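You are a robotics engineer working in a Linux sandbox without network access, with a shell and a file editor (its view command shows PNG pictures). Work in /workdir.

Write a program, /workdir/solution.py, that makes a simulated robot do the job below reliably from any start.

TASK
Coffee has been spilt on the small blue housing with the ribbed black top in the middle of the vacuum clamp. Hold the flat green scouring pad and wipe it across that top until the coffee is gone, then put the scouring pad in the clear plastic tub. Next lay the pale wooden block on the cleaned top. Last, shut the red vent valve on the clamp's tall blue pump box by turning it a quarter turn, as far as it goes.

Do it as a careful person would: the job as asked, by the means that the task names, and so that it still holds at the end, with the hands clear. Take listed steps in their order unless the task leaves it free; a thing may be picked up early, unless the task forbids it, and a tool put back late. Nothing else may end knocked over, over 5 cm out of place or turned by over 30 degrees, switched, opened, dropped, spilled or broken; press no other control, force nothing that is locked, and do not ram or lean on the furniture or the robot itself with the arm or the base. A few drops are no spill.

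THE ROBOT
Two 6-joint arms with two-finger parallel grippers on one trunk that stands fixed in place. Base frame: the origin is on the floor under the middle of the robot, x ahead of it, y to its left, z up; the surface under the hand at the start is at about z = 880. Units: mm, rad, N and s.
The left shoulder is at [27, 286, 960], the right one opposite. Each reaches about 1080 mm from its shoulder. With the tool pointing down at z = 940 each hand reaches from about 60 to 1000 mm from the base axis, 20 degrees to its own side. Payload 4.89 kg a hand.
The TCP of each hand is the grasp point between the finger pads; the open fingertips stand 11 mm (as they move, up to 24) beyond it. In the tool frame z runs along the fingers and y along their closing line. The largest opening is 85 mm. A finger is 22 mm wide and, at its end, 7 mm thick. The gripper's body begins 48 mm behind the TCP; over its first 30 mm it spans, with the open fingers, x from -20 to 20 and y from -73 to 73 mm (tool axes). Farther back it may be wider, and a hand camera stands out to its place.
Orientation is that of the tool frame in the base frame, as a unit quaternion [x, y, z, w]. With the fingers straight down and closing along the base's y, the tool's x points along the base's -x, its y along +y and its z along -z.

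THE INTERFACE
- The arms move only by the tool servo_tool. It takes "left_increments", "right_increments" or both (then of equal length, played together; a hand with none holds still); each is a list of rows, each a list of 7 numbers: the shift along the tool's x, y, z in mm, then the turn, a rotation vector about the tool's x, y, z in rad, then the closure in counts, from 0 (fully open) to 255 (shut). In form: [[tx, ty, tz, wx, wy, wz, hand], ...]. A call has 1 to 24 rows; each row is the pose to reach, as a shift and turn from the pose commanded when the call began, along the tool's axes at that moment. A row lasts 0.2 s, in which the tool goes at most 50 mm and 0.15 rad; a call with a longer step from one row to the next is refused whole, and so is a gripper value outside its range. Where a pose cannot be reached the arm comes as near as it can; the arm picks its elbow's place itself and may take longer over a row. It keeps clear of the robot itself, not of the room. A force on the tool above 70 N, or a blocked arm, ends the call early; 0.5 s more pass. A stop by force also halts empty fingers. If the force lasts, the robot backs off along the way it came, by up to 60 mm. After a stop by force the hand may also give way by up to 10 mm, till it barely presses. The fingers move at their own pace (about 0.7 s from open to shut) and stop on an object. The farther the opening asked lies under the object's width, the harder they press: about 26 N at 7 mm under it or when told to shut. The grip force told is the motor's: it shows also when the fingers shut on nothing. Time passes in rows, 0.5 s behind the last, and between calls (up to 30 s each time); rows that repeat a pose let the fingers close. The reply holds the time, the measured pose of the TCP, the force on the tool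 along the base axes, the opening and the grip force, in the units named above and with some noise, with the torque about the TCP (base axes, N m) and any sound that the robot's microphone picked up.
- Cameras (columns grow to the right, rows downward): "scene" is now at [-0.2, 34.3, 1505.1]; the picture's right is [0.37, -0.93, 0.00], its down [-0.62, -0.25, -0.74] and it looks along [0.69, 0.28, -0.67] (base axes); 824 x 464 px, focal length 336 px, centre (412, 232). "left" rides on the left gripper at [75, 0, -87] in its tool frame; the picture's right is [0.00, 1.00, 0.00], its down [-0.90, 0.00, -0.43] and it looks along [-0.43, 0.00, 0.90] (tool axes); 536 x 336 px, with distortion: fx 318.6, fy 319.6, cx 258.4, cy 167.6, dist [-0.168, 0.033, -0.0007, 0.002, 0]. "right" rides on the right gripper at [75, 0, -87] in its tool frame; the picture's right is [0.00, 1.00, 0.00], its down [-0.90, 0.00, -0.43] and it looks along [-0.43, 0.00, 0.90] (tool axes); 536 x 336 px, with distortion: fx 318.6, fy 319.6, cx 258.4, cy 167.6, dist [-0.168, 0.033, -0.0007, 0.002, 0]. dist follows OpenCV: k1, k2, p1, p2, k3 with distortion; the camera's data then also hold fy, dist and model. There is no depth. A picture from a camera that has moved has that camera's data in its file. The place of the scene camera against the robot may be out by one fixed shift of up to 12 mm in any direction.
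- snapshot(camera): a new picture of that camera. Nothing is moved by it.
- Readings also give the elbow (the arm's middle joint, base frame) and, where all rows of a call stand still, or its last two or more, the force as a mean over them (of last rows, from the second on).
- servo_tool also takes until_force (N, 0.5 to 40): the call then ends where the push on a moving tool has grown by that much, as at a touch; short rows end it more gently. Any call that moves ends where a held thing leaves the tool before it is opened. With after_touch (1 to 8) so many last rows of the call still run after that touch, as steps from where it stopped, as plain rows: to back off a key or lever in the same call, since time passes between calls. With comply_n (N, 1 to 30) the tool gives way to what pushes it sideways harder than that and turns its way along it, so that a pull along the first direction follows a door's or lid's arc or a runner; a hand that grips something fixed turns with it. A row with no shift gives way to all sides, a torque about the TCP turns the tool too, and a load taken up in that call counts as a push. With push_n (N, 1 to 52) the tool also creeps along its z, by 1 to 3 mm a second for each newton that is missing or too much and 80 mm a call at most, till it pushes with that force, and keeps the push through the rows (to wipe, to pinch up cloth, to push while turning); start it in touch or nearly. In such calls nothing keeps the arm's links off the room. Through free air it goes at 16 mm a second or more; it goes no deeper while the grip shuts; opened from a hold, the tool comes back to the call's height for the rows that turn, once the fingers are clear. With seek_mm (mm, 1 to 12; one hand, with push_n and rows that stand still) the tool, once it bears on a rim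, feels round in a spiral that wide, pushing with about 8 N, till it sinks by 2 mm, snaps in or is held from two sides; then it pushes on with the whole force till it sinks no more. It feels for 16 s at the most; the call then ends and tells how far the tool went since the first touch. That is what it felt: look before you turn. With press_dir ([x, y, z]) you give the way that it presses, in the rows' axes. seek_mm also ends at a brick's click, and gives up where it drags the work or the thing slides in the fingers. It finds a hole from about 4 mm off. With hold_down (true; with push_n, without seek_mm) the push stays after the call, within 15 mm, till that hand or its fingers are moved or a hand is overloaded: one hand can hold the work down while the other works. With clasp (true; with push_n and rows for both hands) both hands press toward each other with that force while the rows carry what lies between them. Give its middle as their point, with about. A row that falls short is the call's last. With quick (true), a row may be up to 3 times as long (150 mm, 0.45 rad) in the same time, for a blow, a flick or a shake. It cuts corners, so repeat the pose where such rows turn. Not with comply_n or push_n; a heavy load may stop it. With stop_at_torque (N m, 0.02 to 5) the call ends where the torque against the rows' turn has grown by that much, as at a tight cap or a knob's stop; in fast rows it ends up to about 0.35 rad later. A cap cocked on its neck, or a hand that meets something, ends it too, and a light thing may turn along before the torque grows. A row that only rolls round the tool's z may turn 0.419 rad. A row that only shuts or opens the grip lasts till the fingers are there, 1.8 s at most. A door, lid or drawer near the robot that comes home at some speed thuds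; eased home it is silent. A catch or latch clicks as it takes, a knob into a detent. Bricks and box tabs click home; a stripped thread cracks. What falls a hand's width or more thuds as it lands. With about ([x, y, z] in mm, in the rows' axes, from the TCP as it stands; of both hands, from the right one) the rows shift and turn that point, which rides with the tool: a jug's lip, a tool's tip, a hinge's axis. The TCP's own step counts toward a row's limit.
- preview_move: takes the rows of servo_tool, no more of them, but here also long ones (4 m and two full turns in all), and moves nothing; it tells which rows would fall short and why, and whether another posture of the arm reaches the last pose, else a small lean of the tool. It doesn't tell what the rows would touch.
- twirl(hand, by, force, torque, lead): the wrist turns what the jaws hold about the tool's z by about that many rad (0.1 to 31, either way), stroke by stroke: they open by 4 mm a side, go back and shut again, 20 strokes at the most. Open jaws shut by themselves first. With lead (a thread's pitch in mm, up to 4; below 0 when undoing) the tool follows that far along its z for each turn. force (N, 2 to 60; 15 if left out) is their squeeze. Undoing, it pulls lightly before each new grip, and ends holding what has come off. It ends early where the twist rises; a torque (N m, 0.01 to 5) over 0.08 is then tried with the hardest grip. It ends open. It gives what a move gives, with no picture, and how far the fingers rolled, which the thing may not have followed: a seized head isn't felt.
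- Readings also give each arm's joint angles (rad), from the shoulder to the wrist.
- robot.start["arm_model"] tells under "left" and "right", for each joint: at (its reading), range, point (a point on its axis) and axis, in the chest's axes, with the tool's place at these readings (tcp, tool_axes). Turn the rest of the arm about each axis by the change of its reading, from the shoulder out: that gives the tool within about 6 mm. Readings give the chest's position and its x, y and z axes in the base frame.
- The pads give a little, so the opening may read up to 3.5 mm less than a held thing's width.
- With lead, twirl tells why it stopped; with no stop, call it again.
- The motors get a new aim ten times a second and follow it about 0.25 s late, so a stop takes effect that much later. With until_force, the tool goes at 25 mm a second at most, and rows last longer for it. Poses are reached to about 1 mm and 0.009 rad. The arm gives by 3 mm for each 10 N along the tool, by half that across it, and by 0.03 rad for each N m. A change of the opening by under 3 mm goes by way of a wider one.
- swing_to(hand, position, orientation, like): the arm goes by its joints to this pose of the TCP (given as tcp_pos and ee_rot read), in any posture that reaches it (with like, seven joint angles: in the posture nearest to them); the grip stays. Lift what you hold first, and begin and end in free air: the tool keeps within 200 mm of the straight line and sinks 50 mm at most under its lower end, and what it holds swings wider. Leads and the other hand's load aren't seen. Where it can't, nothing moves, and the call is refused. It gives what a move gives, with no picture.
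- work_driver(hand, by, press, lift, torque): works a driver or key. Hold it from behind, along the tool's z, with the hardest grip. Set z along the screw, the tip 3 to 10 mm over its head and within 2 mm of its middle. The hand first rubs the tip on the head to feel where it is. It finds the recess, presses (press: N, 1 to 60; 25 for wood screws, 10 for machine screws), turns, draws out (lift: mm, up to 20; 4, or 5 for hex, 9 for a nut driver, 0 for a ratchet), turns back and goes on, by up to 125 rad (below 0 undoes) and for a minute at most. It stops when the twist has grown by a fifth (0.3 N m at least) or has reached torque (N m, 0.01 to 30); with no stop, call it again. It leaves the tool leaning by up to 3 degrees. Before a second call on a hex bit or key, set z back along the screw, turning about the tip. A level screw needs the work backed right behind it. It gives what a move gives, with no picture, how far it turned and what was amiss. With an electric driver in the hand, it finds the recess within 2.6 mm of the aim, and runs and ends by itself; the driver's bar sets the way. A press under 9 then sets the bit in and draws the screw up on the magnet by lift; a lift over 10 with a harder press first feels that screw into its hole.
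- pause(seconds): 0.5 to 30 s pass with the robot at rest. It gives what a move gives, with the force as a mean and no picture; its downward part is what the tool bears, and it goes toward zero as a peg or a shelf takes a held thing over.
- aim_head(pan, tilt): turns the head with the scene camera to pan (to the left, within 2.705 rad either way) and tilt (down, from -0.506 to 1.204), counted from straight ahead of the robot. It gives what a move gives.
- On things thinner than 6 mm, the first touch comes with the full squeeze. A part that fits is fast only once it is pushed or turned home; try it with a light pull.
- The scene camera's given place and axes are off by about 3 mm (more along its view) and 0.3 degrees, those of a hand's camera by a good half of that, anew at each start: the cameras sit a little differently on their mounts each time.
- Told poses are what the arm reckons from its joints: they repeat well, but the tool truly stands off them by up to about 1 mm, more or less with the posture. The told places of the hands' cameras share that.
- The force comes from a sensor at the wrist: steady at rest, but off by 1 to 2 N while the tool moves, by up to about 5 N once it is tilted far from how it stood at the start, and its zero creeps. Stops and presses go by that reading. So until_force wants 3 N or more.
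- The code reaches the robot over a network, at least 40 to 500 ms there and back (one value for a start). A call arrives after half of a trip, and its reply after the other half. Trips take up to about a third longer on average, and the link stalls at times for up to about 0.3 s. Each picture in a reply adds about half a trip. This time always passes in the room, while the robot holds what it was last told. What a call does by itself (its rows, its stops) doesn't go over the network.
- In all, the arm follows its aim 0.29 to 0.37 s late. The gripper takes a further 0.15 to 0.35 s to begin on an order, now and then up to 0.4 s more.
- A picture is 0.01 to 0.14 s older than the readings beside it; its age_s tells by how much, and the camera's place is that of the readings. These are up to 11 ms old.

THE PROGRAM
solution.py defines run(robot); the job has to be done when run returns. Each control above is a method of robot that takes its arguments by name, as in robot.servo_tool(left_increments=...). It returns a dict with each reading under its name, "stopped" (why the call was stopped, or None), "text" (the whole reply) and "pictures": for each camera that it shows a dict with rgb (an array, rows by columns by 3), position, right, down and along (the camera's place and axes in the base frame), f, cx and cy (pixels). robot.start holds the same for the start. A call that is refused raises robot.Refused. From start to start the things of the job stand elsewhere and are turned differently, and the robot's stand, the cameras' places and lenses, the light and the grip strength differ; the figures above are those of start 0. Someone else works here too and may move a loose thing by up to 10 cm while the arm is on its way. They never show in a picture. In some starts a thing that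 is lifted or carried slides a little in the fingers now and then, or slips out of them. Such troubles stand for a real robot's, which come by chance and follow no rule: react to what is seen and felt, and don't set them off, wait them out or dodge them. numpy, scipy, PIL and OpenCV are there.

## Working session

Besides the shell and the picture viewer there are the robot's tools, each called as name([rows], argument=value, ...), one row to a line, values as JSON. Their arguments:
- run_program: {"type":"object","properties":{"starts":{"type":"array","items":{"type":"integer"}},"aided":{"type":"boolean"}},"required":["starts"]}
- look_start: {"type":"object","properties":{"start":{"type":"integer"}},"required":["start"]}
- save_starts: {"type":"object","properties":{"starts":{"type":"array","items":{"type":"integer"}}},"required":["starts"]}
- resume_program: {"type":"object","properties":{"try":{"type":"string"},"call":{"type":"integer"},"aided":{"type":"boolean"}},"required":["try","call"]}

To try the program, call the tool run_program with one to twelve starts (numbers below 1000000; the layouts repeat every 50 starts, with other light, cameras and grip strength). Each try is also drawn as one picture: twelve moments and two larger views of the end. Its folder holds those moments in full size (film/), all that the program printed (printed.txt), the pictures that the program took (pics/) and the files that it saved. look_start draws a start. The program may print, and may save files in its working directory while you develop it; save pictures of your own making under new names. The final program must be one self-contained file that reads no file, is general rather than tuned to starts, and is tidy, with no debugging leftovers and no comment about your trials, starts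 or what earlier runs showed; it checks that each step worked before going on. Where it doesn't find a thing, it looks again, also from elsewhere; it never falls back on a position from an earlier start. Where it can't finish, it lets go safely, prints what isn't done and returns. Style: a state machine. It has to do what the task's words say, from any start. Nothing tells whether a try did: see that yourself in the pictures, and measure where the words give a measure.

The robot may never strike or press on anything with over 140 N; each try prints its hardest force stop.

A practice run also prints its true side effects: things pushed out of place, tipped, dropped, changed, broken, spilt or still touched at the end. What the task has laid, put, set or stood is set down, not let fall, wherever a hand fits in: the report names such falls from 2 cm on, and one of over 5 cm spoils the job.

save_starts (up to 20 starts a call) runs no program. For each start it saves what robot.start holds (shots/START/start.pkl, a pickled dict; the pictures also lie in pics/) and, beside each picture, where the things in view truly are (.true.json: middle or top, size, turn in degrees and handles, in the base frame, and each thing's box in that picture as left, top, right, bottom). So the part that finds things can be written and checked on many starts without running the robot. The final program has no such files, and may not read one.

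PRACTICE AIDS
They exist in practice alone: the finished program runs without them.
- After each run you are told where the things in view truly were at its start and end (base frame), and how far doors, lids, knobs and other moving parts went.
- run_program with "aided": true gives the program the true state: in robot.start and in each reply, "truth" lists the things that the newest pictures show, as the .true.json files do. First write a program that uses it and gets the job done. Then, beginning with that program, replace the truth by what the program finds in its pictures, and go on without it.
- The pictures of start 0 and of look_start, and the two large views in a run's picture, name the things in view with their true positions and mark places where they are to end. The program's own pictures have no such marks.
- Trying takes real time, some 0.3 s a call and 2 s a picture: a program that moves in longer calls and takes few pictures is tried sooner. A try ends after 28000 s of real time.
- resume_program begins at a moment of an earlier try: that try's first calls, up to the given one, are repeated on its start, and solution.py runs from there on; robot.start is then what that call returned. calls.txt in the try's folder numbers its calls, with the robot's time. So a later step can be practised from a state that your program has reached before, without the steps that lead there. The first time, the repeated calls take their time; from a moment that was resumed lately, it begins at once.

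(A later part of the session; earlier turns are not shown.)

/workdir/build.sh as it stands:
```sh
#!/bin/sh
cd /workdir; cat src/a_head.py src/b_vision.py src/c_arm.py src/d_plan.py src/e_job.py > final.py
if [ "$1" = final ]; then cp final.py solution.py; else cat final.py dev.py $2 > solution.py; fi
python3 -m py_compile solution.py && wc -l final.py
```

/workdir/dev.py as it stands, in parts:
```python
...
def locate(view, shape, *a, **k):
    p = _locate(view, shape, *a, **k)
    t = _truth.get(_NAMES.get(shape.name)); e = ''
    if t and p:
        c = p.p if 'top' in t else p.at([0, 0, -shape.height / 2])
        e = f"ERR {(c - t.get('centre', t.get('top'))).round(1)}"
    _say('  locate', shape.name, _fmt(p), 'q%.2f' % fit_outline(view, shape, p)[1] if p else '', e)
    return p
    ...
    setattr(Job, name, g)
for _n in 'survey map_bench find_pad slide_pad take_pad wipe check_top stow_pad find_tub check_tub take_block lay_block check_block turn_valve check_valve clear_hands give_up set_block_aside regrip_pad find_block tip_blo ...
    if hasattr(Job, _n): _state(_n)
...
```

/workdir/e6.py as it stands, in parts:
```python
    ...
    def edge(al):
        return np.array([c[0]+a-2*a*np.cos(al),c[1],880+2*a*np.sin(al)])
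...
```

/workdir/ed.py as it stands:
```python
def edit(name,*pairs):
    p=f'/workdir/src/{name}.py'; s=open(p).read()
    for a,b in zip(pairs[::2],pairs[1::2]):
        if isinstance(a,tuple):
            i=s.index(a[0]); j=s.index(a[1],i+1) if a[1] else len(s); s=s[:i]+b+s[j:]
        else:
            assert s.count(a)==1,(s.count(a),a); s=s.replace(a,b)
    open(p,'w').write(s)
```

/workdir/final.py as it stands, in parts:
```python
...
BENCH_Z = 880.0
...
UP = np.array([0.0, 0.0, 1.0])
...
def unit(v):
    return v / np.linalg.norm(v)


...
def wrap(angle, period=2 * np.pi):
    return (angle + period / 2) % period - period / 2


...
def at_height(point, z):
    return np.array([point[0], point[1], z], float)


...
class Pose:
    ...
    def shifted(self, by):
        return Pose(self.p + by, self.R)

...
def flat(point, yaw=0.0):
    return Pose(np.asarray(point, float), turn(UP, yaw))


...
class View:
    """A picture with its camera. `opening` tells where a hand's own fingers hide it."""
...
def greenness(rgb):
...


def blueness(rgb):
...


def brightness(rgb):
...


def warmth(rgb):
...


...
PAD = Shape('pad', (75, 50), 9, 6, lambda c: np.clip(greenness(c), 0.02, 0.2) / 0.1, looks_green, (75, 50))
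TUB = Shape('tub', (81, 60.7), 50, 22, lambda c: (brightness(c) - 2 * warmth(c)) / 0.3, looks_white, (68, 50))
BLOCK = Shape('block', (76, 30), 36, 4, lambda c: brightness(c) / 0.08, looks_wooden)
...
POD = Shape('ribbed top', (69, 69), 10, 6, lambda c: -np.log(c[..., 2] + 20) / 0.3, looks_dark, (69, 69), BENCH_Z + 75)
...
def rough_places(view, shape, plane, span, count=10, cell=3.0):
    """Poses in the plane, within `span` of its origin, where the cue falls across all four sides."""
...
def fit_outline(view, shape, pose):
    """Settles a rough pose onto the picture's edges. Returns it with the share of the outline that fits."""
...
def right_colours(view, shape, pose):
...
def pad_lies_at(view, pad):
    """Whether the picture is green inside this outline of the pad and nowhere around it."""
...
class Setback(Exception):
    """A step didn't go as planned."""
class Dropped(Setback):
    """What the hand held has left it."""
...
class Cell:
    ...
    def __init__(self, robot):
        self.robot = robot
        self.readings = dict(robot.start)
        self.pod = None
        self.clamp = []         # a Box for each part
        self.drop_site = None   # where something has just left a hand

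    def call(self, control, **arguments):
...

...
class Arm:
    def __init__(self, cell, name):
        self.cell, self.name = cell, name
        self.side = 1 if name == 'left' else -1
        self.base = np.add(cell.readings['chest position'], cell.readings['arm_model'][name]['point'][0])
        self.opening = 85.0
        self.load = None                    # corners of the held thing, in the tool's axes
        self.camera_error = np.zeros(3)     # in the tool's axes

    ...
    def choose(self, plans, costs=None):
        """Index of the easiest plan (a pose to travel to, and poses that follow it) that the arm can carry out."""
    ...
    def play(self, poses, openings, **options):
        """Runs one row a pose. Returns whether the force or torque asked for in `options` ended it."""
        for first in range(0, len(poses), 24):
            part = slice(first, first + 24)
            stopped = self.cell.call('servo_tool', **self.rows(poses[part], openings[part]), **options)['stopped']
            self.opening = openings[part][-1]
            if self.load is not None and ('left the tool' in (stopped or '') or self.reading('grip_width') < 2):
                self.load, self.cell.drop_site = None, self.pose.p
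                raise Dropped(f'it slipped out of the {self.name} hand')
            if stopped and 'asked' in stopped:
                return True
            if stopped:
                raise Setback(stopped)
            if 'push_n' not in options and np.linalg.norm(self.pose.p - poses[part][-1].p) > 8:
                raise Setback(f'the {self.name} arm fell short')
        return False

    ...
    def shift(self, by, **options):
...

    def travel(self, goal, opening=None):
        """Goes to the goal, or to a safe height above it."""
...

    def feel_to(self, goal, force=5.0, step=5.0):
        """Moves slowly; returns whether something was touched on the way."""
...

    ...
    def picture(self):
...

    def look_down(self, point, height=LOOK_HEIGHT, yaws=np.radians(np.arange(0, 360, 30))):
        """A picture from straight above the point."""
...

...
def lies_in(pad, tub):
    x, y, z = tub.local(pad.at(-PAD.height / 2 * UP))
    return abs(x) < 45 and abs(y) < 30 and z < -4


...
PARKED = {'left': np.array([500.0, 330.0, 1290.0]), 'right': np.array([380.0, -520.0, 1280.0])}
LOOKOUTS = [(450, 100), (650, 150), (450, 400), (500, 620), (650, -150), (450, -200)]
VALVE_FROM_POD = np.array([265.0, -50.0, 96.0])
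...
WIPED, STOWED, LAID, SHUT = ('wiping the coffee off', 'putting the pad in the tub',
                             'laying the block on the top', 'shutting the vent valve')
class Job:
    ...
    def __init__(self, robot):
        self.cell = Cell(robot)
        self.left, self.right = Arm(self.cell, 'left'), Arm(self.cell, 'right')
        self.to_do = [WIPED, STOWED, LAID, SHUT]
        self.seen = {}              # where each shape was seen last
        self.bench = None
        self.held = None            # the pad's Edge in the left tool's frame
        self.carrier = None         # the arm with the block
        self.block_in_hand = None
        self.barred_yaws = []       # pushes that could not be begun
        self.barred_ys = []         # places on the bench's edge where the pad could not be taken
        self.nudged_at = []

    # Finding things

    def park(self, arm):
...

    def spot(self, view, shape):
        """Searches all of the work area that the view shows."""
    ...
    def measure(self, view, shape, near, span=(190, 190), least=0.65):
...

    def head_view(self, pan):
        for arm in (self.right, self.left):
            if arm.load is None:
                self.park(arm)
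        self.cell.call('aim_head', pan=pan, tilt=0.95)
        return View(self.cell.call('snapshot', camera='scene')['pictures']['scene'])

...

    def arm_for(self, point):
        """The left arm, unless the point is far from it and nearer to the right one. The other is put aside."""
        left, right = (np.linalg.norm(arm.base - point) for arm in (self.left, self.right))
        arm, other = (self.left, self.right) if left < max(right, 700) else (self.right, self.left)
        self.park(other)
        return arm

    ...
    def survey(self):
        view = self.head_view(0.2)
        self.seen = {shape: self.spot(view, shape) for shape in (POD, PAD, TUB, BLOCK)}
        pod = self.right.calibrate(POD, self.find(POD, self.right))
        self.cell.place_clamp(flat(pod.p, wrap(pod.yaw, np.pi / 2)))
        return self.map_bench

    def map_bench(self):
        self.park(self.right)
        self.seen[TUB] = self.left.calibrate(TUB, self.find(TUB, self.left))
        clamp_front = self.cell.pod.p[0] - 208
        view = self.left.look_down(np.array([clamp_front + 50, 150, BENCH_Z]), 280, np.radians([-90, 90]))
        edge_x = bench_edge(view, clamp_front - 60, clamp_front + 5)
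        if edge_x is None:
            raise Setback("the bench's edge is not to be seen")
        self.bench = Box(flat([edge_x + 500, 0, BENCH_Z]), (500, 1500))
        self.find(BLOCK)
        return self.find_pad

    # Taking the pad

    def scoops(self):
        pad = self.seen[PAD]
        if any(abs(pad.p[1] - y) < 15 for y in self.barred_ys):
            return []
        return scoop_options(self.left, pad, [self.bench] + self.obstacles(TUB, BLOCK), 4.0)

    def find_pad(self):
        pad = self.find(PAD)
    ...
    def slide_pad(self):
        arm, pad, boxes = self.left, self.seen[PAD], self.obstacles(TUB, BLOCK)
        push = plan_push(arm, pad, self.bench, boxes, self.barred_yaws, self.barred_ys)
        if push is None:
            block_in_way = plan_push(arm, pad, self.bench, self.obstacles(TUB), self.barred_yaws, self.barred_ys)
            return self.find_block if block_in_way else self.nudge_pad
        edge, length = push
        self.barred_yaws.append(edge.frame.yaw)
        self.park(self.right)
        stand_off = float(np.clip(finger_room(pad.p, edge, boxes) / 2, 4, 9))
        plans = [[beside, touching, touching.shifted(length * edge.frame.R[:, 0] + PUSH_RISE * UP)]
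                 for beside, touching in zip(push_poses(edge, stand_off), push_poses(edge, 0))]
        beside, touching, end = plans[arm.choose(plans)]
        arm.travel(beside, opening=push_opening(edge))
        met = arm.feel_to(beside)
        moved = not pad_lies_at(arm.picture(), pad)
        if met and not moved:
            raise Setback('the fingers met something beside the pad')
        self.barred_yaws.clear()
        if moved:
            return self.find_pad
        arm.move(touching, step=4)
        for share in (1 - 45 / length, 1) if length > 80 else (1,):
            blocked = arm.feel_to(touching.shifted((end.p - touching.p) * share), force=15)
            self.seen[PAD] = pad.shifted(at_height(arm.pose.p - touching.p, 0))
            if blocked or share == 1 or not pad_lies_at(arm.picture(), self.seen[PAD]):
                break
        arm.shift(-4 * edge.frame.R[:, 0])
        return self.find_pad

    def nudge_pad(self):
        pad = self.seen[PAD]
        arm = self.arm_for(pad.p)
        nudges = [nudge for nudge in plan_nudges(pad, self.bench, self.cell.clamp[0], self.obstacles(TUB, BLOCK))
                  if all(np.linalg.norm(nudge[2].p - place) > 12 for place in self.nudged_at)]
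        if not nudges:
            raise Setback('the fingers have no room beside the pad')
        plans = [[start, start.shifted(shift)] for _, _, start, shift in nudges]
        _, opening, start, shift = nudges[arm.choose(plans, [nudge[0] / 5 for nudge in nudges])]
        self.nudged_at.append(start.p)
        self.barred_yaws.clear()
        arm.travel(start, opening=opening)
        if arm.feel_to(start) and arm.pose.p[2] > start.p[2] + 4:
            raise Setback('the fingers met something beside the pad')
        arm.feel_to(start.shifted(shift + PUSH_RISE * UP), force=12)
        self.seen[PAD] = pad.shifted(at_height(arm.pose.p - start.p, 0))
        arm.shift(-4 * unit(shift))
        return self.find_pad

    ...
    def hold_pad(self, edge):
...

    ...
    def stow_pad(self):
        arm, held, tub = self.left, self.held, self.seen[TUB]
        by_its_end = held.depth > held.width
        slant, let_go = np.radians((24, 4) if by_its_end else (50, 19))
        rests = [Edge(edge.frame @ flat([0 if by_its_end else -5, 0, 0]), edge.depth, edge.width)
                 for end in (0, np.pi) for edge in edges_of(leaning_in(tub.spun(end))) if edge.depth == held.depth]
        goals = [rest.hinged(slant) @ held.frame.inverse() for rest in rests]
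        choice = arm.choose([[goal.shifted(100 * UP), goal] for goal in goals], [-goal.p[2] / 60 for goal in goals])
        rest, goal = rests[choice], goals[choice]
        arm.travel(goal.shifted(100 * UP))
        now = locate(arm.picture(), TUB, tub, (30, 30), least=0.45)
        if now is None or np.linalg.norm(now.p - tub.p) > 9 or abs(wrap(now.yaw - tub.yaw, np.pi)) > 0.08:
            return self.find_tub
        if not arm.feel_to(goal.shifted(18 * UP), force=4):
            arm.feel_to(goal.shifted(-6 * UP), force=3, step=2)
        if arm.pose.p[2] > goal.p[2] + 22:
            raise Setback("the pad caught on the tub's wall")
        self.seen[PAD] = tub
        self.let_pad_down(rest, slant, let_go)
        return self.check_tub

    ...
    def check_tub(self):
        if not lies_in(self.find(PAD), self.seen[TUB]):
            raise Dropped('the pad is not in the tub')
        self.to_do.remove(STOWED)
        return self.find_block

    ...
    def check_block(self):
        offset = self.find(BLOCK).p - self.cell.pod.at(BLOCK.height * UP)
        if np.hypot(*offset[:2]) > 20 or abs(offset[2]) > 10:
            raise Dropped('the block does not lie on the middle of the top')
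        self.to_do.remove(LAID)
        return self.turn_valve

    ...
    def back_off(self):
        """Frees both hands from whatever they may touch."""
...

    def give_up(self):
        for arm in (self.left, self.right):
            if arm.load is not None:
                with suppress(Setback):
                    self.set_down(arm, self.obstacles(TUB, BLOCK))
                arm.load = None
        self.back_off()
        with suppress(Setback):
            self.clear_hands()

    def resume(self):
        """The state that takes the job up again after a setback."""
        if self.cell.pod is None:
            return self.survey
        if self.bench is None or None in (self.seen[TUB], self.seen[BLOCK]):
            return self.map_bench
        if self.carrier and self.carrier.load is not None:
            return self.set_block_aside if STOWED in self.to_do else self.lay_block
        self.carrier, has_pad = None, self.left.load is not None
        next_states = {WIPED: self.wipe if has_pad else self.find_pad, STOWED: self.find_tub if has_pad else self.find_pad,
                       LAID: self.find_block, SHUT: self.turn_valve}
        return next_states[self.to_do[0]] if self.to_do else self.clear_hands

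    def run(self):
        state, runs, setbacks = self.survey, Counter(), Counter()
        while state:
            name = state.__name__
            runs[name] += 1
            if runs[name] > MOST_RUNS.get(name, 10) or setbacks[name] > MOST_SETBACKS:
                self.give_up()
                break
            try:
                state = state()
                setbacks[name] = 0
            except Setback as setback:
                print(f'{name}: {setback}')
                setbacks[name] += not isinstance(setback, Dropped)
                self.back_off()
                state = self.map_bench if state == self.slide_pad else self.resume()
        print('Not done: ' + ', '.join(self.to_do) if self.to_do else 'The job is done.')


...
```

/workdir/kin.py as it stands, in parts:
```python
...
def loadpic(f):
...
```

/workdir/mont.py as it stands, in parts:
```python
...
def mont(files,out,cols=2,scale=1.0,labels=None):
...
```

View /workdir/runs/021_start12/film.png

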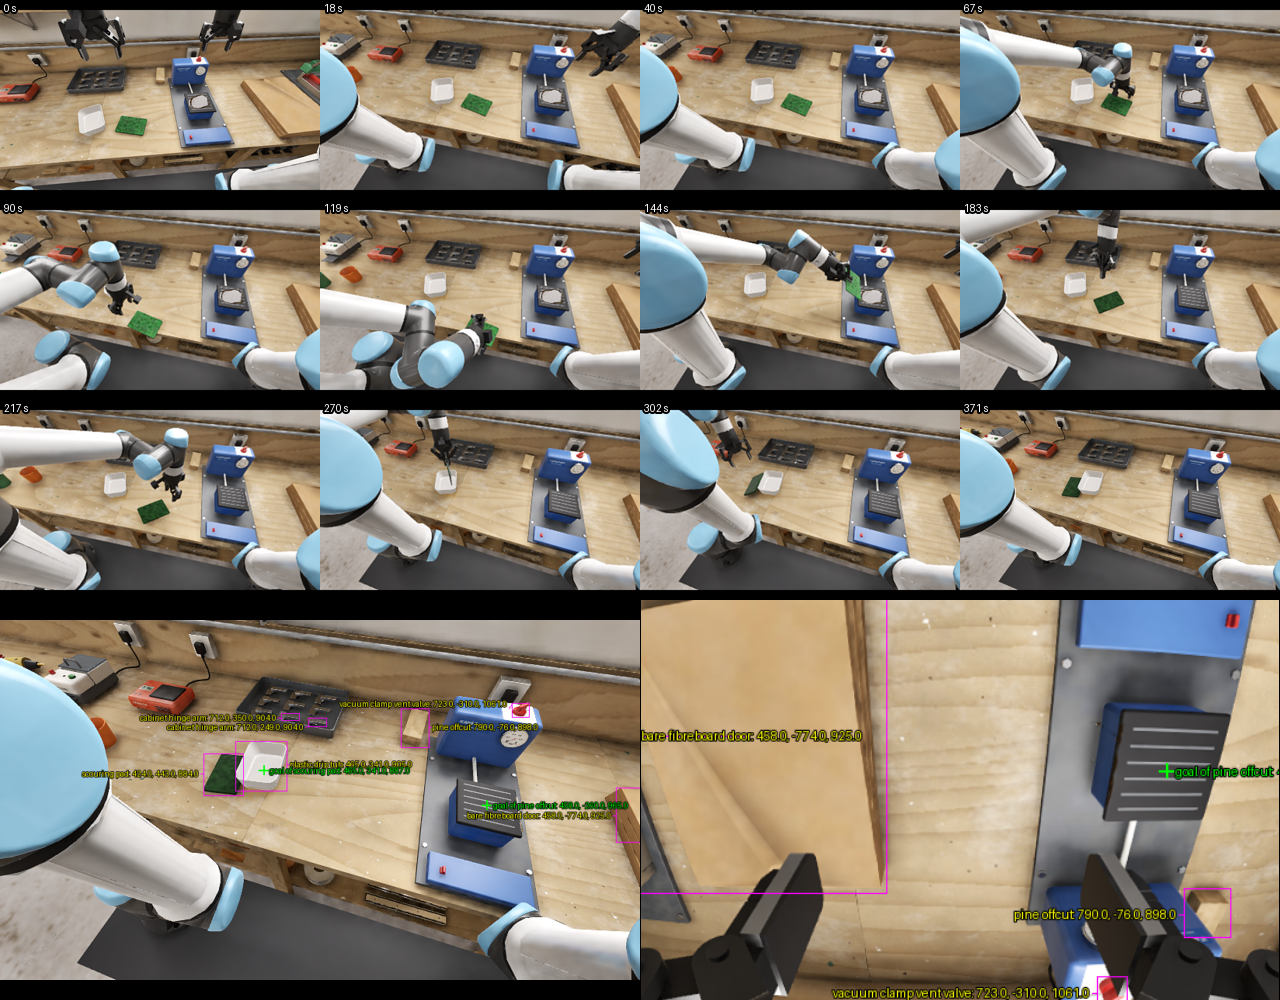

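```bash
cd /workdir && sed -n '/STATE take_pad #103/,/STATE slide_pad #152/p' runs/021_start12/log.txt | cut -c1-210; ls runs/021_start12/pics | tail -40 | tr '\n' ' '
```

```text
STATE take_pad #103 t236.3
   #105 t241.0 l n10  [183.4, 216.6, 1006.1] F [0.9, -2.1, -1.8] w 60.5  
  #106 snap left pad [248.0, 246.0, 884.0] y-53.0 t180 blk [790.0, -76.0, 898.0] y-5.0 t0 tub [463.0, 372.0, 905.0] y-158.0 t0
  pad_lies_at True
   #107 t247.2 l n23 {'until_force': 6} [184.3, 217.0, 892.9] F [0.9, -1.4, -1.6] w 60.5  
   #108 t249.8 l n8 {'until_force': 6} [215.7, 241.3, 892.9] F [0.8, -2.1, -1.6] w 60.5  
   #109 t252.8 l n10  [230.4, 251.8, 957.6] F [1.1, -1.9, -1.9] w 60.5  
   #110 t255.0 l n6  [215.7, 241.5, 940.7] F [1.4, -1.3, -0.9] w 12.0  
   #111 t256.8 l n4 {'until_force': 8} [229.1, 250.9, 930.2] F [0.6, -1.5, -1.7] w 12.0  
   #112 t258.4 l n1  [229.5, 250.9, 931.2] F [1.6, -2.4, 2.0] w 6.3  
  HELD d50 [-14.7   4.5  28.7] turn -0.1 cam [-1.5 -2.3  8.9] [ 1.9  0.7 -1.6]
   #113 t260.0 l n3  [243.8, 251.3, 970.2] F [1.0, -1.7, -2.4] w 4.4  
STATE stow_pad #113 t260.0
   #115 t264.3 l n15  [417.9, 309.9, 1074.2] F [-0.3, -0.4, 3.2] w 4.4  
  #116 snap left pad [403.0, 343.0, 1029.0] y21.0 t127 blk [790.0, -76.0, 898.0] y-5.0 t0 tub [463.0, 372.0, 905.0] y-158.0 t0
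  locate tub None  
STATE find_tub #116 t264.3
   #118 t267.9 l n8  [463.8, 335.5, 1064.8] F [-0.8, 0.3, 1.2] w 4.4  
  #119 snap left pad [462.0, 334.0, 1006.0] y30.0 t90 blk [790.0, -76.0, 898.0] y-5.0 t0 tub [463.0, 372.0, 905.0] y-158.0 t0
  locate tub None  
  locate tub None  
  #121 snap scene pad [462.0, 334.0, 1006.0] y30.0 t90 blk [790.0, -76.0, 898.0] y-5.0 t0 tub [463.0, 372.0, 905.0] y-158.0 t0
  locate tub (455.6,374.0,930.0) 21.7 q0.97 ERR [-7.4  2.   0. ]
   #123 t273.1 l n4  [494.3, 396.5, 1063.2] F [-0.9, 0.4, 0.5] w 4.4  
  #124 snap left pad [492.0, 395.0, 1005.0] y30.0 t90 blk [790.0, -76.0, 898.0] y-5.0 t0 tub [463.0, 372.0, 905.0] y-158.0 t0
  locate tub (461.8,370.2,930.0) 21.6 q0.72 ERR [-1.2 -1.8  0. ]
STATE stow_pad #124 t273.1
   #126 t276.7 l n8  [453.7, 364.5, 1076.2] F [-0.2, 0.5, 2.8] w 4.4  
  #127 snap left pad [439.0, 398.0, 1031.0] y22.0 t127 blk [790.0, -76.0, 898.0] y-5.0 t0 tub [463.0, 372.0, 905.0] y-158.0 t0
  locate tub (462.6,368.2,930.0) -158.3 q0.66 ERR [-0.4 -3.8  0. ]
   #128 t281.7 l n17 {'until_force': 4} [453.8, 364.3, 992.6] F [-0.3, -0.8, 3.5] w 4.4  
   #129 t283.6 l n12 {'until_force': 3} [453.8, 364.3, 987.9] F [0.0, -0.7, 4.2] w 4.8 row 5 (left hand): the force on the tool changed by as much as w 
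   #130 t285.5 l n5  [452.0, 377.3, 996.5] F [-0.3, -1.1, 2.6] w 40.7  
   #131 t290.5 l n20  [482.0, 309.1, 1002.8] F [-0.5, 0.5, 2.2] w 40.7  
   #132 t291.9 l n2  [492.1, 298.5, 1047.6] F [-0.3, 0.5, 2.6] w 40.7  
STATE check_tub #132 t291.9
   #134 t296.3 l n11  [484.4, 408.8, 1063.9] F [-0.4, 0.4, -0.5] w 85.3  
  #135 snap left pad [424.0, 435.0, 911.0] y8.0 t147 blk [790.0, -76.0, 898.0] y-5.0 t0 tub [465.0, 342.0, 905.0] y-172.0 t0
  loose_pad None
   #137 t299.2 l n4  [441.9, 466.5, 1023.4] F [-0.8, 0.5, 1.0] w 85.3  
  #138 snap left pad [424.0, 435.0, 911.0] y8.0 t147 blk [790.0, -76.0, 898.0] y-5.0 t0 tub [465.0, 342.0, 905.0] y-172.0 t0
  loose_pad (423.2,436.2,914.5) -172.5 tilt 36 ctr [424. 434. 911.] TRUE [424.0, 435.0, 911.0] y8.0 t147
SETBACK Dropped the pad is not in the tub
STATE find_pad #138 t299.2
   #140 t301.6 l n2  [444.7, 474.4, 1048.9] F [-1.3, 0.4, -0.4] w 85.3  
  #141 snap left pad [424.0, 435.0, 911.0] y8.0 t147 blk [790.0, -76.0, 898.0] y-5.0 t0 tub [465.0, 342.0, 905.0] y-172.0 t0
  loose_pad (423.0,436.1,914.0) -172.5 tilt 36 ctr [423. 433. 910.] TRUE [424.0, 435.0, 911.0] y8.0 t147
STATE nudge_pad #141 t301.6
   #143 t305.5 l n7  [432.1, 373.0, 983.3] F [-0.4, 0.2, 0.7] w 78.3  
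   #144 t308.1 l n8 {'until_force': 5.0} [430.9, 372.7, 946.1] F [-0.6, 0.6, 0.8] w 78.3  
   #145 t313.5 l n22 {'until_force': 12} [417.8, 478.9, 947.7] F [-0.2, -0.5, -1.0] w 78.3  
   #146 t314.7 l n1  [418.6, 476.1, 947.8] F [-0.6, -0.3, -0.3] w 78.3  
STATE find_pad #146 t314.7
   #148 t317.5 l n7  [387.3, 580.0, 1048.0] F [-1.2, 0.0, -1.7] w 85.3  
  #149 snap left pad [424.0, 443.0, 884.0] y8.0 t180 blk [790.0, -76.0, 898.0] y-5.0 t0 tub [465.0, 341.0, 905.0] y-172.0 t0
  loose_pad None
   #151 t320.8 l n6  [408.8, 498.2, 1022.0] F [-1.4, 0.7, -1.0] w 85.3  
  #152 snap left pad [424.0, 443.0, 884.0] y8.0 t180 blk [790.0, -76.0, 898.0] y-5.0 t0 tub [465.0, 341.0, 905.0] y-172.0 t0
  loose_pad (423.7,440.7,887.9) -171.7 tilt 1 ctr [424. 441. 883.] TRUE [424.0, 443.0, 884.0] y8.0 t180
STATE slide_pad #152 t320.8
107_left.json 107_left.png 117_left.json 117_left.png 122_left.json 122_left.png 126_left.json 126_left.png 131_left.json 131_left.png 135_left.json 135_left.png 146_left.json 146_left.png 149_left.json 149_left.png 152_scene.json 152_scene.png 155_left.json 155_left.png 158_left.json 158_left.png 167_left.json 167_left.png 170_left.json 170_left.png 174_left.json 174_left.png 182_left.json 182_left.png 186_left.json 186_left.png 189_left.json 189_left.png 193_left.json 193_left.png 196_left.json 196_left.png 200_left.json 200_left.png 
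```

```bash
cd /workdir && grep -E "snap" runs/021_start12/log.txt | sed -E 's/.*(#[0-9]+) snap ([a-z]+).*tub (.*)/\1 \2 \3/' | tr '\n' '|'; cd runs/021_start12/pics; ls *.png | tr '\n' ' '; python3 /workdir/mont.py /tmp/m.png 3 0.9 146_left.png 155_left.png 158_left.png 167_left.png 170_left.png 186_left.png
```

```text
#4 scene [426.0, 315.0, 905.0] y-159.0 t0|#7 right [426.0, 315.0, 905.0] y-159.0 t0|#10 right [426.0, 315.0, 905.0] y-159.0 t0|#14 left [426.0, 315.0, 905.0] y-159.0 t0|#17 left [426.0, 315.0, 905.0] y-159.0 t0|#20 left [426.0, 315.0, 905.0] y-159.0 t0|#24 right [426.0, 315.0, 905.0] y-159.0 t0|#28 left [426.0, 315.0, 905.0] y-159.0 t0|#32 left [426.0, 315.0, 905.0] y-159.0 t0|#35 left [426.0, 315.0, 905.0] y-159.0 t0|#40 left [426.0, 315.0, 905.0] y-159.0 t0|#44 left [463.0, 372.0, 905.0] y-158.0 t0|#47 left [463.0, 372.0, 905.0] y-158.0 t0|#52 left [463.0, 372.0, 905.0] y-158.0 t0|#57 left [463.0, 372.0, 905.0] y-158.0 t0|#66 right [463.0, 372.0, 905.0] y-158.0 t0|#76 right [463.0, 372.0, 905.0] y-158.0 t0|#83 left [463.0, 372.0, 905.0] y-158.0 t0|#91 left [463.0, 372.0, 905.0] y-158.0 t0|#95 left [463.0, 372.0, 905.0] y-158.0 t0|#98 left [463.0, 372.0, 905.0] y-158.0 t0|#103 left [463.0, 372.0, 905.0] y-158.0 t0|#106 left [463.0, 372.0, 905.0] y-158.0 t0|#116 left [463.0, 372.0, 905.0] y-158.0 t0|#119 left [463.0, 372.0, 905.0] y-158.0 t0|#121 scene [463.0, 372.0, 905.0] y-158.0 t0|#124 left [463.0, 372.0, 905.0] y-158.0 t0|#127 left [463.0, 372.0, 905.0] y-158.0 t0|#135 left [465.0, 342.0, 905.0] y-172.0 t0|#138 left [465.0, 342.0, 905.0] y-172.0 t0|#141 left [465.0, 342.0, 905.0] y-172.0 t0|#149 left [465.0, 341.0, 905.0] y-172.0 t0|#152 left [465.0, 341.0, 905.0] y-172.0 t0|#155 left [465.0, 341.0, 905.0] y-172.0 t0|#158 left [465.0, 341.0, 905.0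] y-172.0 t0|#161 left [465.0, 341.0, 905.0] y-172.0 t0|#164 left [465.0, 341.0, 905.0] y-172.0 t0|000_left.png 000_right.png 000_scene.png 005_scene.png 008_right.png 013_right.png 018_left.png 022_left.png 025_left.png 031_right.png 036_left.png 042_left.png 046_left.png 052_left.png 057_left.png 061_left.png 067_left.png 074_left.png 086_right.png 098_right.png 107_left.png 117_left.png 122_left.png 126_left.png 131_left.png 135_left.png 146_left.png 149_left.png 152_scene.png 155_left.png 158_left.png 167_left.png 170_left.png 174_left.png 182_left.png 186_left.png 189_left.png 193_left.png 196_left.png 200_left.png 
```

View /tmp/m.png

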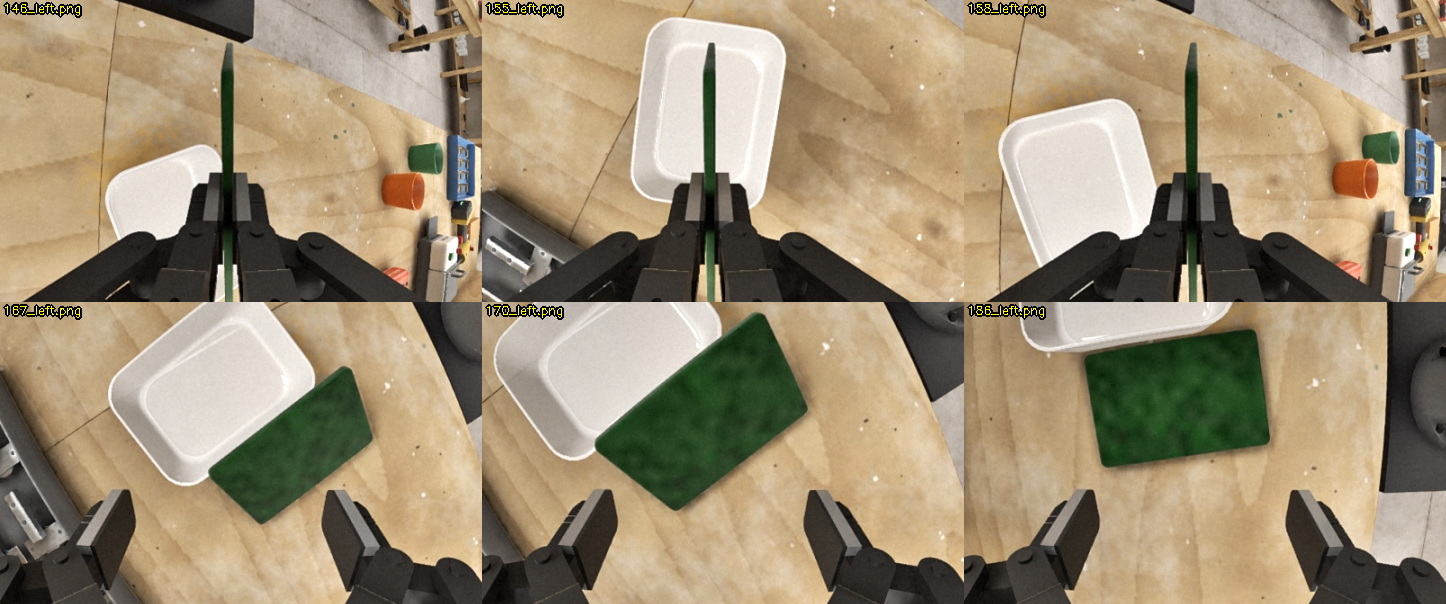

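```bash
cd /workdir && cat > st.py <<'E'
import re,glob,numpy as np,sys
for d in sorted(glob.glob('runs/0*')):
    if int(d[5:8])<int(sys.argv[1]): continue
    try: L=open(d+'/log.txt').read().split('\n')
    except: continue
    out=[];state='';tcp=None;held=None;hover=None
    for l in L:
        if l.startswith('STATE'): state=l.split()[1]
        m=re.search(r'HELD d(\d+) \[(.*?)\] turn (\S+)',l)
        if m:
            held=np.array(m.group(2).split(),float); out.append(f"{state[:4]}:d{m.group(1)},{held[0]:.0f},{held[2]:.0f},{float(m.group(3)):.0f}")
        m=re.match(r'   #\d+ t\S+ l n\d+ (.*?)\[(.*?)\] F',l)
        if m:
            tcp=np.array(m.group(2).split(','),float)
            if state=='stow_pad' and "'until_force': 3" in l and hover is not None: out.append(f"dz{tcp[2]-hover[2]+100:.0f}")
        m=re.search(r'snap left pad \[(.*?)\]',l)
        if m and state=='stow_pad':
            hover=tcp; out.append(f"HOVER {np.linalg.norm(np.array(m.group(1).split(','),float)-tcp):.0f}/{np.hypot(held[0],held[2]):.0f}")
        if 'Dropped' in l: out.append('DROP-'+state)
    if out: print(d[5:],' '.join(out))
E
python3 st.py 12
```

```text
018_start1 take:d75,-0,69,-0 wipe:d75,-0,70,-0 chec:d75,-1,72,-1 HOVER 74/72 dz0 DROP-lay_block DROP-check_block DROP-lay_block DROP-check_block
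018_start2 take:d50,-4,45,0 wipe:d50,-2,56,2 wipe:d50,2,73,6 wipe:d50,2,72,6 wipe:d50,2,72,6 wipe:d50,2,72,6 wipe:d50,2,72,6
019_start12 take:d75,-20,53,0 DROP-wipe take:d50,0,28,0 wipe:d50,2,34,0 chec:d50,2,37,0 DROP-stow_pad DROP-check_tub
019_start2 take:d50,-0,28,0 wipe:d50,3,39,0 chec:d50,2,40,1 HOVER 39/40 dz-5
019_start27 take:d75,-28,53,-0 wipe:d75,-24,60,-3 chec:d75,-25,61,-4 HOVER 71/66 dz2
019_start36 take:d75,1,52,-0 wipe:d75,1,57,-0 chec:d75,1,58,-0 HOVER 59/58 dz-2
019_start4 take:d50,51,29,-0 wipe:d50,53,47,2 regr:d50,53,29,2 wipe:d50,52,44,3 regr:d50,51,30,3 wipe:d50,51,41,6 chec:d50,52,38,7 DROP-stow_pad DROP-check_tub
019_start6 DROP-take_pad DROP-take_pad
019_start7 take:d75,-0,53,0 wipe:d75,-1,58,0 chec:d75,-1,60,0 HOVER 61/60 dz-2
021_start12 take:d50,-0,28,0 wipe:d50,1,38,-0 chec:d50,0,38,-1 DROP-stow_pad take:d50,-15,29,-0 HOVER 58/32 HOVER 58/32 dz12 DROP-check_tub
021_start9 take:d50,1,28,-0 wipe:d50,1,35,-0 chec:d50,1,35,-0 HOVER 35/35 dz-2 DROP-lay_block
```

```bash
cd /workdir && cp -r src src_v2 && cat > /tmp/e.py <<'E'
import sys; sys.path.insert(0,'/workdir')
from ed import edit
edit('c_arm',
"        self.drop_site = None   # where something has just left a hand\n","",
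"        self.clamp = []         # a Box for each part","        self.clamp = []     # a Box for each part",
"self.load, self.cell.drop_site = None, self.pose.p","self.load = None")
edit('d_plan',"abs(y) < 30 and z < -4","abs(y) < 30 and -38 < z < -4")
edit('e_job',
("    def head_view(self, pan):","    def arm_for("),
'''    def head_picture(self):
        return View(self.cell.call('snapshot', camera='scene')['pictures']['scene'])

    def head_view(self, pan):
        for arm in (self.right, self.left):
            if arm.load is None:
                self.park(arm)
        self.cell.call('aim_head', pan=pan, tilt=0.95)
        return self.head_picture()

    def guesses(self, shape, lookouts):
        """Where it was last, then where the head sees it, then where the hands see it from high up."""
        yield self.seen.get(shape)
        yield self.spot(self.head_view(0.3), shape)
        for x, y in lookouts:
            point = np.array([x, y, BENCH_Z])
            yield self.spot(self.arm_for(point).look_down(point, 400), shape)

    def find(self, shape, arm=None, lookouts=LOOKOUTS):
        """Measures a thing from straight above."""
        for guess in self.guesses(shape, lookouts):
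            for _ in range(3):
                if guess is None:
                    break
                view = (arm or self.arm_for(guess.p)).look_down(guess.p)
                pose = self.measure(view, shape, guess.p)
                if pose and np.linalg.norm(pose.p - guess.p) < 40:
                    self.seen[shape] = pose
                    return pose
                guess = pose or self.spot(view, shape)
        raise Setback(f'the {shape.name} is nowhere to be seen')

    def neighbours_moved(self):
        """Whether the head sees the tub or the block at a new place."""
        view = self.head_picture()
        for shape in (TUB, BLOCK):
            now = self.measure(view, shape, self.seen[shape].p, (130, 130))
            if now and all(np.linalg.norm(now.p - place) > 28 for place in [self.seen[shape].p] + self.sightings):
                self.sightings.append(now.p)
                return True
        return False

''',
"        self.nudged_at = []\n","        self.nudged_at = []\n        self.sightings = []         # new places of the tub and the block that were looked into\n",
"self.find(POD, self.right))","self.find(POD, self.right, LOOKOUTS[::-1]))",
"LOOKOUTS = [(450, 100), (650, 150), (450, 400), (500, 620), (650, -150), (450, -200)]",
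"LOOKOUTS = ((450, 100), (650, 150), (450, 400), (500, 620), (650, -150), (450, -200))",
'''        self.find(BLOCK)
        return self.find_pad

    # Taking the pad
''','''        self.find(BLOCK)
        return self.find_pad

    def find_neighbours(self):
        """Measures the tub and the block again, as far as the pad doesn't hide them."""
        for shape in (BLOCK, TUB):
            with suppress(Setback):
                self.find(shape, lookouts=())
        return self.find_pad

    # Taking the pad
''',
("        met = arm.feel_to(beside)\n        moved","    def nudge_pad"),
'''        if arm.feel_to(beside) and pad_lies_at(arm.picture(), pad):
            raise Setback('the fingers met something beside the pad')
        self.barred_yaws.clear()
        for done in [*np.arange(length - 45, 35, -110)[::-1], length]:
            if self.neighbours_moved():
                return self.leave_pad(edge.frame.R[:, 0], self.find_neighbours)
            if not pad_lies_at(arm.picture(), self.seen[PAD]):
                break
            blocked = arm.feel_to(touching.shifted((end.p - touching.p) * done / length), force=15)
            self.seen[PAD] = pad.shifted(at_height(arm.pose.p - touching.p, 0))
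            if blocked:
                break
        return self.leave_pad(edge.frame.R[:, 0], self.find_pad)

    def leave_pad(self, way, next_state):
        self.left.shift(-4 * way)
        return next_state

''',
'''        arm.shift(-4 * unit(shift))
        return self.find_pad''','''        arm.shift(-4 * unit(shift))
        return self.find_neighbours''',
("        choice = arm.choose([[goal.shifted(100 * UP), goal]","        self.seen[PAD] = tub\n"),
'''        plans = [[goal.shifted(65 * UP - 50 * goal.R[:, 2]), goal.shifted(-50 * goal.R[:, 2]), goal] for goal in goals]
        choice = arm.choose(plans, [-goal.p[2] / 60 for goal in goals])
        rest, (above, before, goal) = rests[choice], plans[choice]
        arm.travel(above)
        now = locate(arm.picture(), TUB, tub, (30, 30), least=0.45)
        if now is None or np.linalg.norm(now.p - tub.p) > 9 or abs(wrap(now.yaw - tub.yaw, np.pi)) > 0.08:
            return self.find_tub
        along = goal.R[:, 2]
        if not arm.feel_to(before, force=4):
            arm.feel_to(goal.shifted(10 * along), force=3, step=2.6)
        if arm.pose.p[2] > before.p[2] - 2:
            raise Setback("the pad caught on the tub's wall")
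        self.hold_pad(replace(held, frame=goal @ held.frame))
''',
'''        next_states = {WIPED: self.wipe if has_pad else self.find_pad, STOWED: self.find_tub if has_pad else self.find_pad,
''','''        next_states = {WIPED: self.wipe if has_pad else self.find_neighbours,
                       STOWED: self.find_tub if has_pad else self.find_neighbours,
''',
'''                setbacks[name] += not isinstance(setback, Dropped)
                self.back_off()
                state = self.map_bench if state == self.slide_pad else self.resume()
''','''                if isinstance(setback, Dropped):
                    self.note_drop()
                else:
                    setbacks[name] += 1
                self.back_off()
                state = self.resume()
''',
'''    def give_up(self):''','''    def note_drop(self):
        shape, arm = (BLOCK, self.carrier) if self.carrier else (PAD, self.left)
        self.seen[shape] = flat(at_height(arm.pose.p, shape.top))

    def give_up(self):''',
"raise Dropped('the pad is not in the tub')","raise Setback('the pad is not in the tub')",
"raise Dropped('the block does not lie","raise Setback('the block does not lie",
)
E
python3 /tmp/e.py && sed -i 's/tip_block nudge_pad/tip_block nudge_pad find_neighbours/' dev.py && ./build.sh dev; cat kin.py | head -40; for d in runs/01[89]* runs/021*; do echo $d $(awk '/^STATE/{s=$2} /snap/{n++; if(s=="check_tub") printf "%d ", n}' $d/log.txt); done
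```

```text
1428 final.py
import numpy as np, pickle, json, cv2
from scipy.spatial.transform import Rotation as Rot
M=pickle.load(open('/workdir/shots/0/start.pkl','rb'))['arm_model']
CH=np.array([0,0,960.])
def fk(h,q):
    m=M[h]; R=np.eye(3); t=np.zeros(3); pts=[];axs=[]
    for i in range(7):
        a=np.array(m['axis'][i]);p=np.array(m['point'][i])
        pts.append(R@p+t+CH);axs.append(R@a)
        if i==2: continue
        Q=Rot.from_rotvec(a/np.linalg.norm(a)*(q[i]-m['at'][i])).as_matrix()
        t=R@(p-Q@p)+t; R=R@Q
    return R@np.array(m['tcp'])+t+CH, R@np.array(m['tool_axes']).T, np.array(pts), np.array(axs)
def ik(h,p,R,q0,it=60):
    q=np.array(q0,float)
    for _ in range(it):
        P,Q,pts,axs=fk(h,q)
        e=np.r_[(p-P)/300,Rot.from_matrix(R@Q.T).as_rotvec()]
        if np.linalg.norm(e)<1e-4: return q
        J=np.vstack([np.cross(axs,P-pts).T/300,axs.T])
        dq=J.T@np.linalg.solve(J@J.T+1e-4*np.eye(6),e)
        q+=dq*min(1,0.4/np.abs(dq).max())
    return None
def loadpic(f):
    d=json.load(open(f.replace('.png','.json'))); d={k:(np.array(v) if isinstance(v,list) else v) for k,v in d.items()}
    d['rgb']=cv2.imread(f)[:,:,::-1].copy(); return d
def ray(c,u,v):
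    if 'dist' in c:
        K=np.array([[c['f'],0,c['cx']],[0,c['fy'],c['cy']],[0,0,1]])
        x,y=cv2.undistortPoints(np.array([[[u,v]]],float),K,np.array(c['dist'],float))[0,0]
    else: x,y=(u-c['cx'])/c['f'],(v-c['cy'])/c['f']
    return c['along']+x*c['right']+y*c['down']
def hit(c,u,v,z):
    d=ray(c,u,v); return c['position']+d*(z-c['position'][2])/d[2]
runs/018_start1 27
runs/018_start2
runs/019_start12 27
runs/019_start2 18
runs/019_start23
runs/019_start27 17
runs/019_start36 21
runs/019_start4 19
runs/019_start6
runs/019_start7 44
runs/021_start12 29 30
runs/021_start9 19
```

```bash
cd /workdir && cat > t6.py <<'E'
from final import *
from kin import loadpic
import glob,re
fs=[]
for d,n in [('018_start1',27),('019_start12',27),('019_start2',18),('019_start27',17),('019_start36',21),('019_start7',44),('021_start12',29),('021_start12',30),('021_start9',19)]:
    pics=[f for f in sorted(glob.glob(f'runs/{d}/pics/*.png')) if '/000_' not in f]
    f=pics[n-1]; fs.append(f)
    l=[l for l in open(f'runs/{d}/log.txt') if 'snap' in l][n-1]
    m=re.search(r'tub \[(.*?)\] y(\S+)',l); c=np.array(m.group(1).split(','),float)
    v=View(loadpic(f),85)
    fits=[fit_outline(v,TUB,p) for p in rough_places(v,TUB,flat(at_height(c,930)),(190,190))]
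    fits.sort(key=lambda x:-x[1])
    print(d,[( (p.p-c)[:2].round(), round(np.degrees(wrap(p.yaw-np.radians(float(m.group(2))),np.pi))), round(s,2), bool(right_colours(v,TUB,p))) for p,s in fits[:3]])
import os; os.system('python3 mont.py /tmp/m.png 3 0.8 '+' '.join(fs))
E
python3 t6.py
```

```text
018_start1 [(array([ 1., -0.]), 0, np.float64(0.78), False), (array([-17., -11.]), 0, np.float64(0.64), False), (array([32., 18.]), 0, np.float64(0.54), True)]
019_start12 [(array([-4., -1.]), 0, np.float64(1.0), True), (array([-4., -1.]), -1, np.float64(0.95), True), (array([-23.,  -9.]), -1, np.float64(0.6), True)]
019_start2 [(array([-2., -0.]), 0, np.float64(0.77), False), (array([ -4., -20.]), 0, np.float64(0.57), False), (array([23., 14.]), 90, np.float64(0.56), True)]
019_start27 [(array([2., 0.]), 0, np.float64(0.79), False), (array([ 17., -14.]), 0, np.float64(0.67), False), (array([-86.,  13.]), 42, np.float64(0.59), True)]
019_start36 [(array([-1., -2.]), 0, np.float64(0.81), False), (array([10.,  6.]), 0, np.float64(0.55), False), (array([21., 14.]), 0, np.float64(0.51), False)]
019_start7 [(array([ 1., -1.]), 0, np.float64(0.78), False), (array([-28.,   7.]), -1, np.float64(0.54), False), (array([-22., -18.]), 90, np.float64(0.54), True)]
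021_start12 [(array([ 1., -6.]), 1, np.float64(0.88), True), (array([ 1., -5.]), 1, np.float64(0.85), True), (array([-18.,  -9.]), 0, np.float32(0.72), True)]
021_start12 [(array([ -3., -11.]), 0, np.float32(0.57), True), (array([ -3., -11.]), 0, np.float32(0.56), True), (array([ -7., -32.]), 90, np.float32(0.45), False)]
021_start9 [(array([ 4., -0.]), -1, np.float64(1.0), False), (array([-16., -20.]), 90, np.float32(0.61), False), (array([-14.,  22.]), 89, np.float64(0.49), False)]
```

View /tmp/m.png

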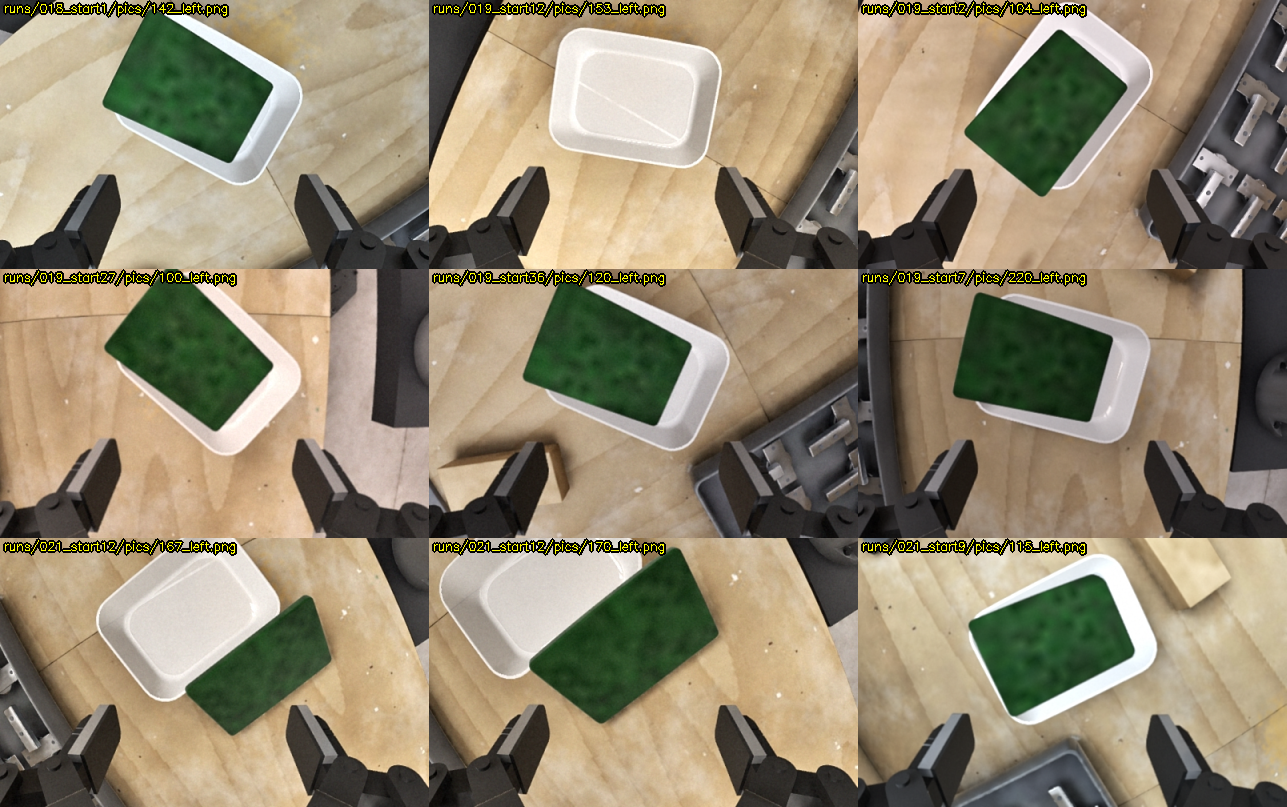

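```bash
cd /workdir && cat > /tmp/e.py <<'E'
import sys; sys.path.insert(0,'/workdir')
from ed import edit
edit('b_vision',
("def looks_white","def looks_wooden"),
'''def looks_white(inside, around):
    bare = inside[greenness(inside) < 0.03]     # the pad may lie in it
    return (len(bare) > 0.04 * len(inside)
            and np.percentile(warmth(bare), 60) < np.percentile(warmth(around), 70) - 0.12
            and np.median(blueness(bare)) < 0.05
            and np.median(brightness(bare)) > np.median(brightness(around)) - 0.15)


''')
E
python3 /tmp/e.py && ./build.sh dev && python3 t6.py | cut -c1-200
```

```text
1430 final.py
018_start1 [(array([ 1., -0.]), 0, np.float64(0.78), True), (array([-17., -11.]), 0, np.float64(0.64), True), (array([32., 18.]), 0, np.float64(0.54), True)]
019_start12 [(array([-4., -1.]), 0, np.float64(1.0), True), (array([-4., -1.]), -1, np.float64(0.95), True), (array([-23.,  -9.]), -1, np.float64(0.6), True)]
019_start2 [(array([-2., -0.]), 0, np.float64(0.77), True), (array([ -4., -20.]), 0, np.float64(0.57), True), (array([23., 14.]), 90, np.float64(0.56), True)]
019_start27 [(array([2., 0.]), 0, np.float64(0.79), True), (array([ 17., -14.]), 0, np.float64(0.67), True), (array([-86.,  13.]), 42, np.float64(0.59), True)]
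019_start36 [(array([-1., -2.]), 0, np.float64(0.81), True), (array([10.,  6.]), 0, np.float64(0.55), True), (array([21., 14.]), 0, np.float64(0.51), True)]
019_start7 [(array([ 1., -1.]), 0, np.float64(0.78), True), (array([-28.,   7.]), -1, np.float64(0.54), True), (array([-22., -18.]), 90, np.float64(0.54), False)]
021_start12 [(array([ 1., -6.]), 1, np.float64(0.88), True), (array([ 1., -5.]), 1, np.float64(0.85), True), (array([-18.,  -9.]), 0, np.float32(0.72), True)]
021_start12 [(array([ -3., -11.]), 0, np.float32(0.57), True), (array([ -3., -11.]), 0, np.float32(0.56), True), (array([ -7., -32.]), 90, np.float32(0.45), False)]
021_start9 [(array([ 4., -0.]), -1, np.float64(1.0), True), (array([-16., -20.]), 90, np.float32(0.61), True), (array([-14.,  22.]), 89, np.float64(0.49), False)]
```

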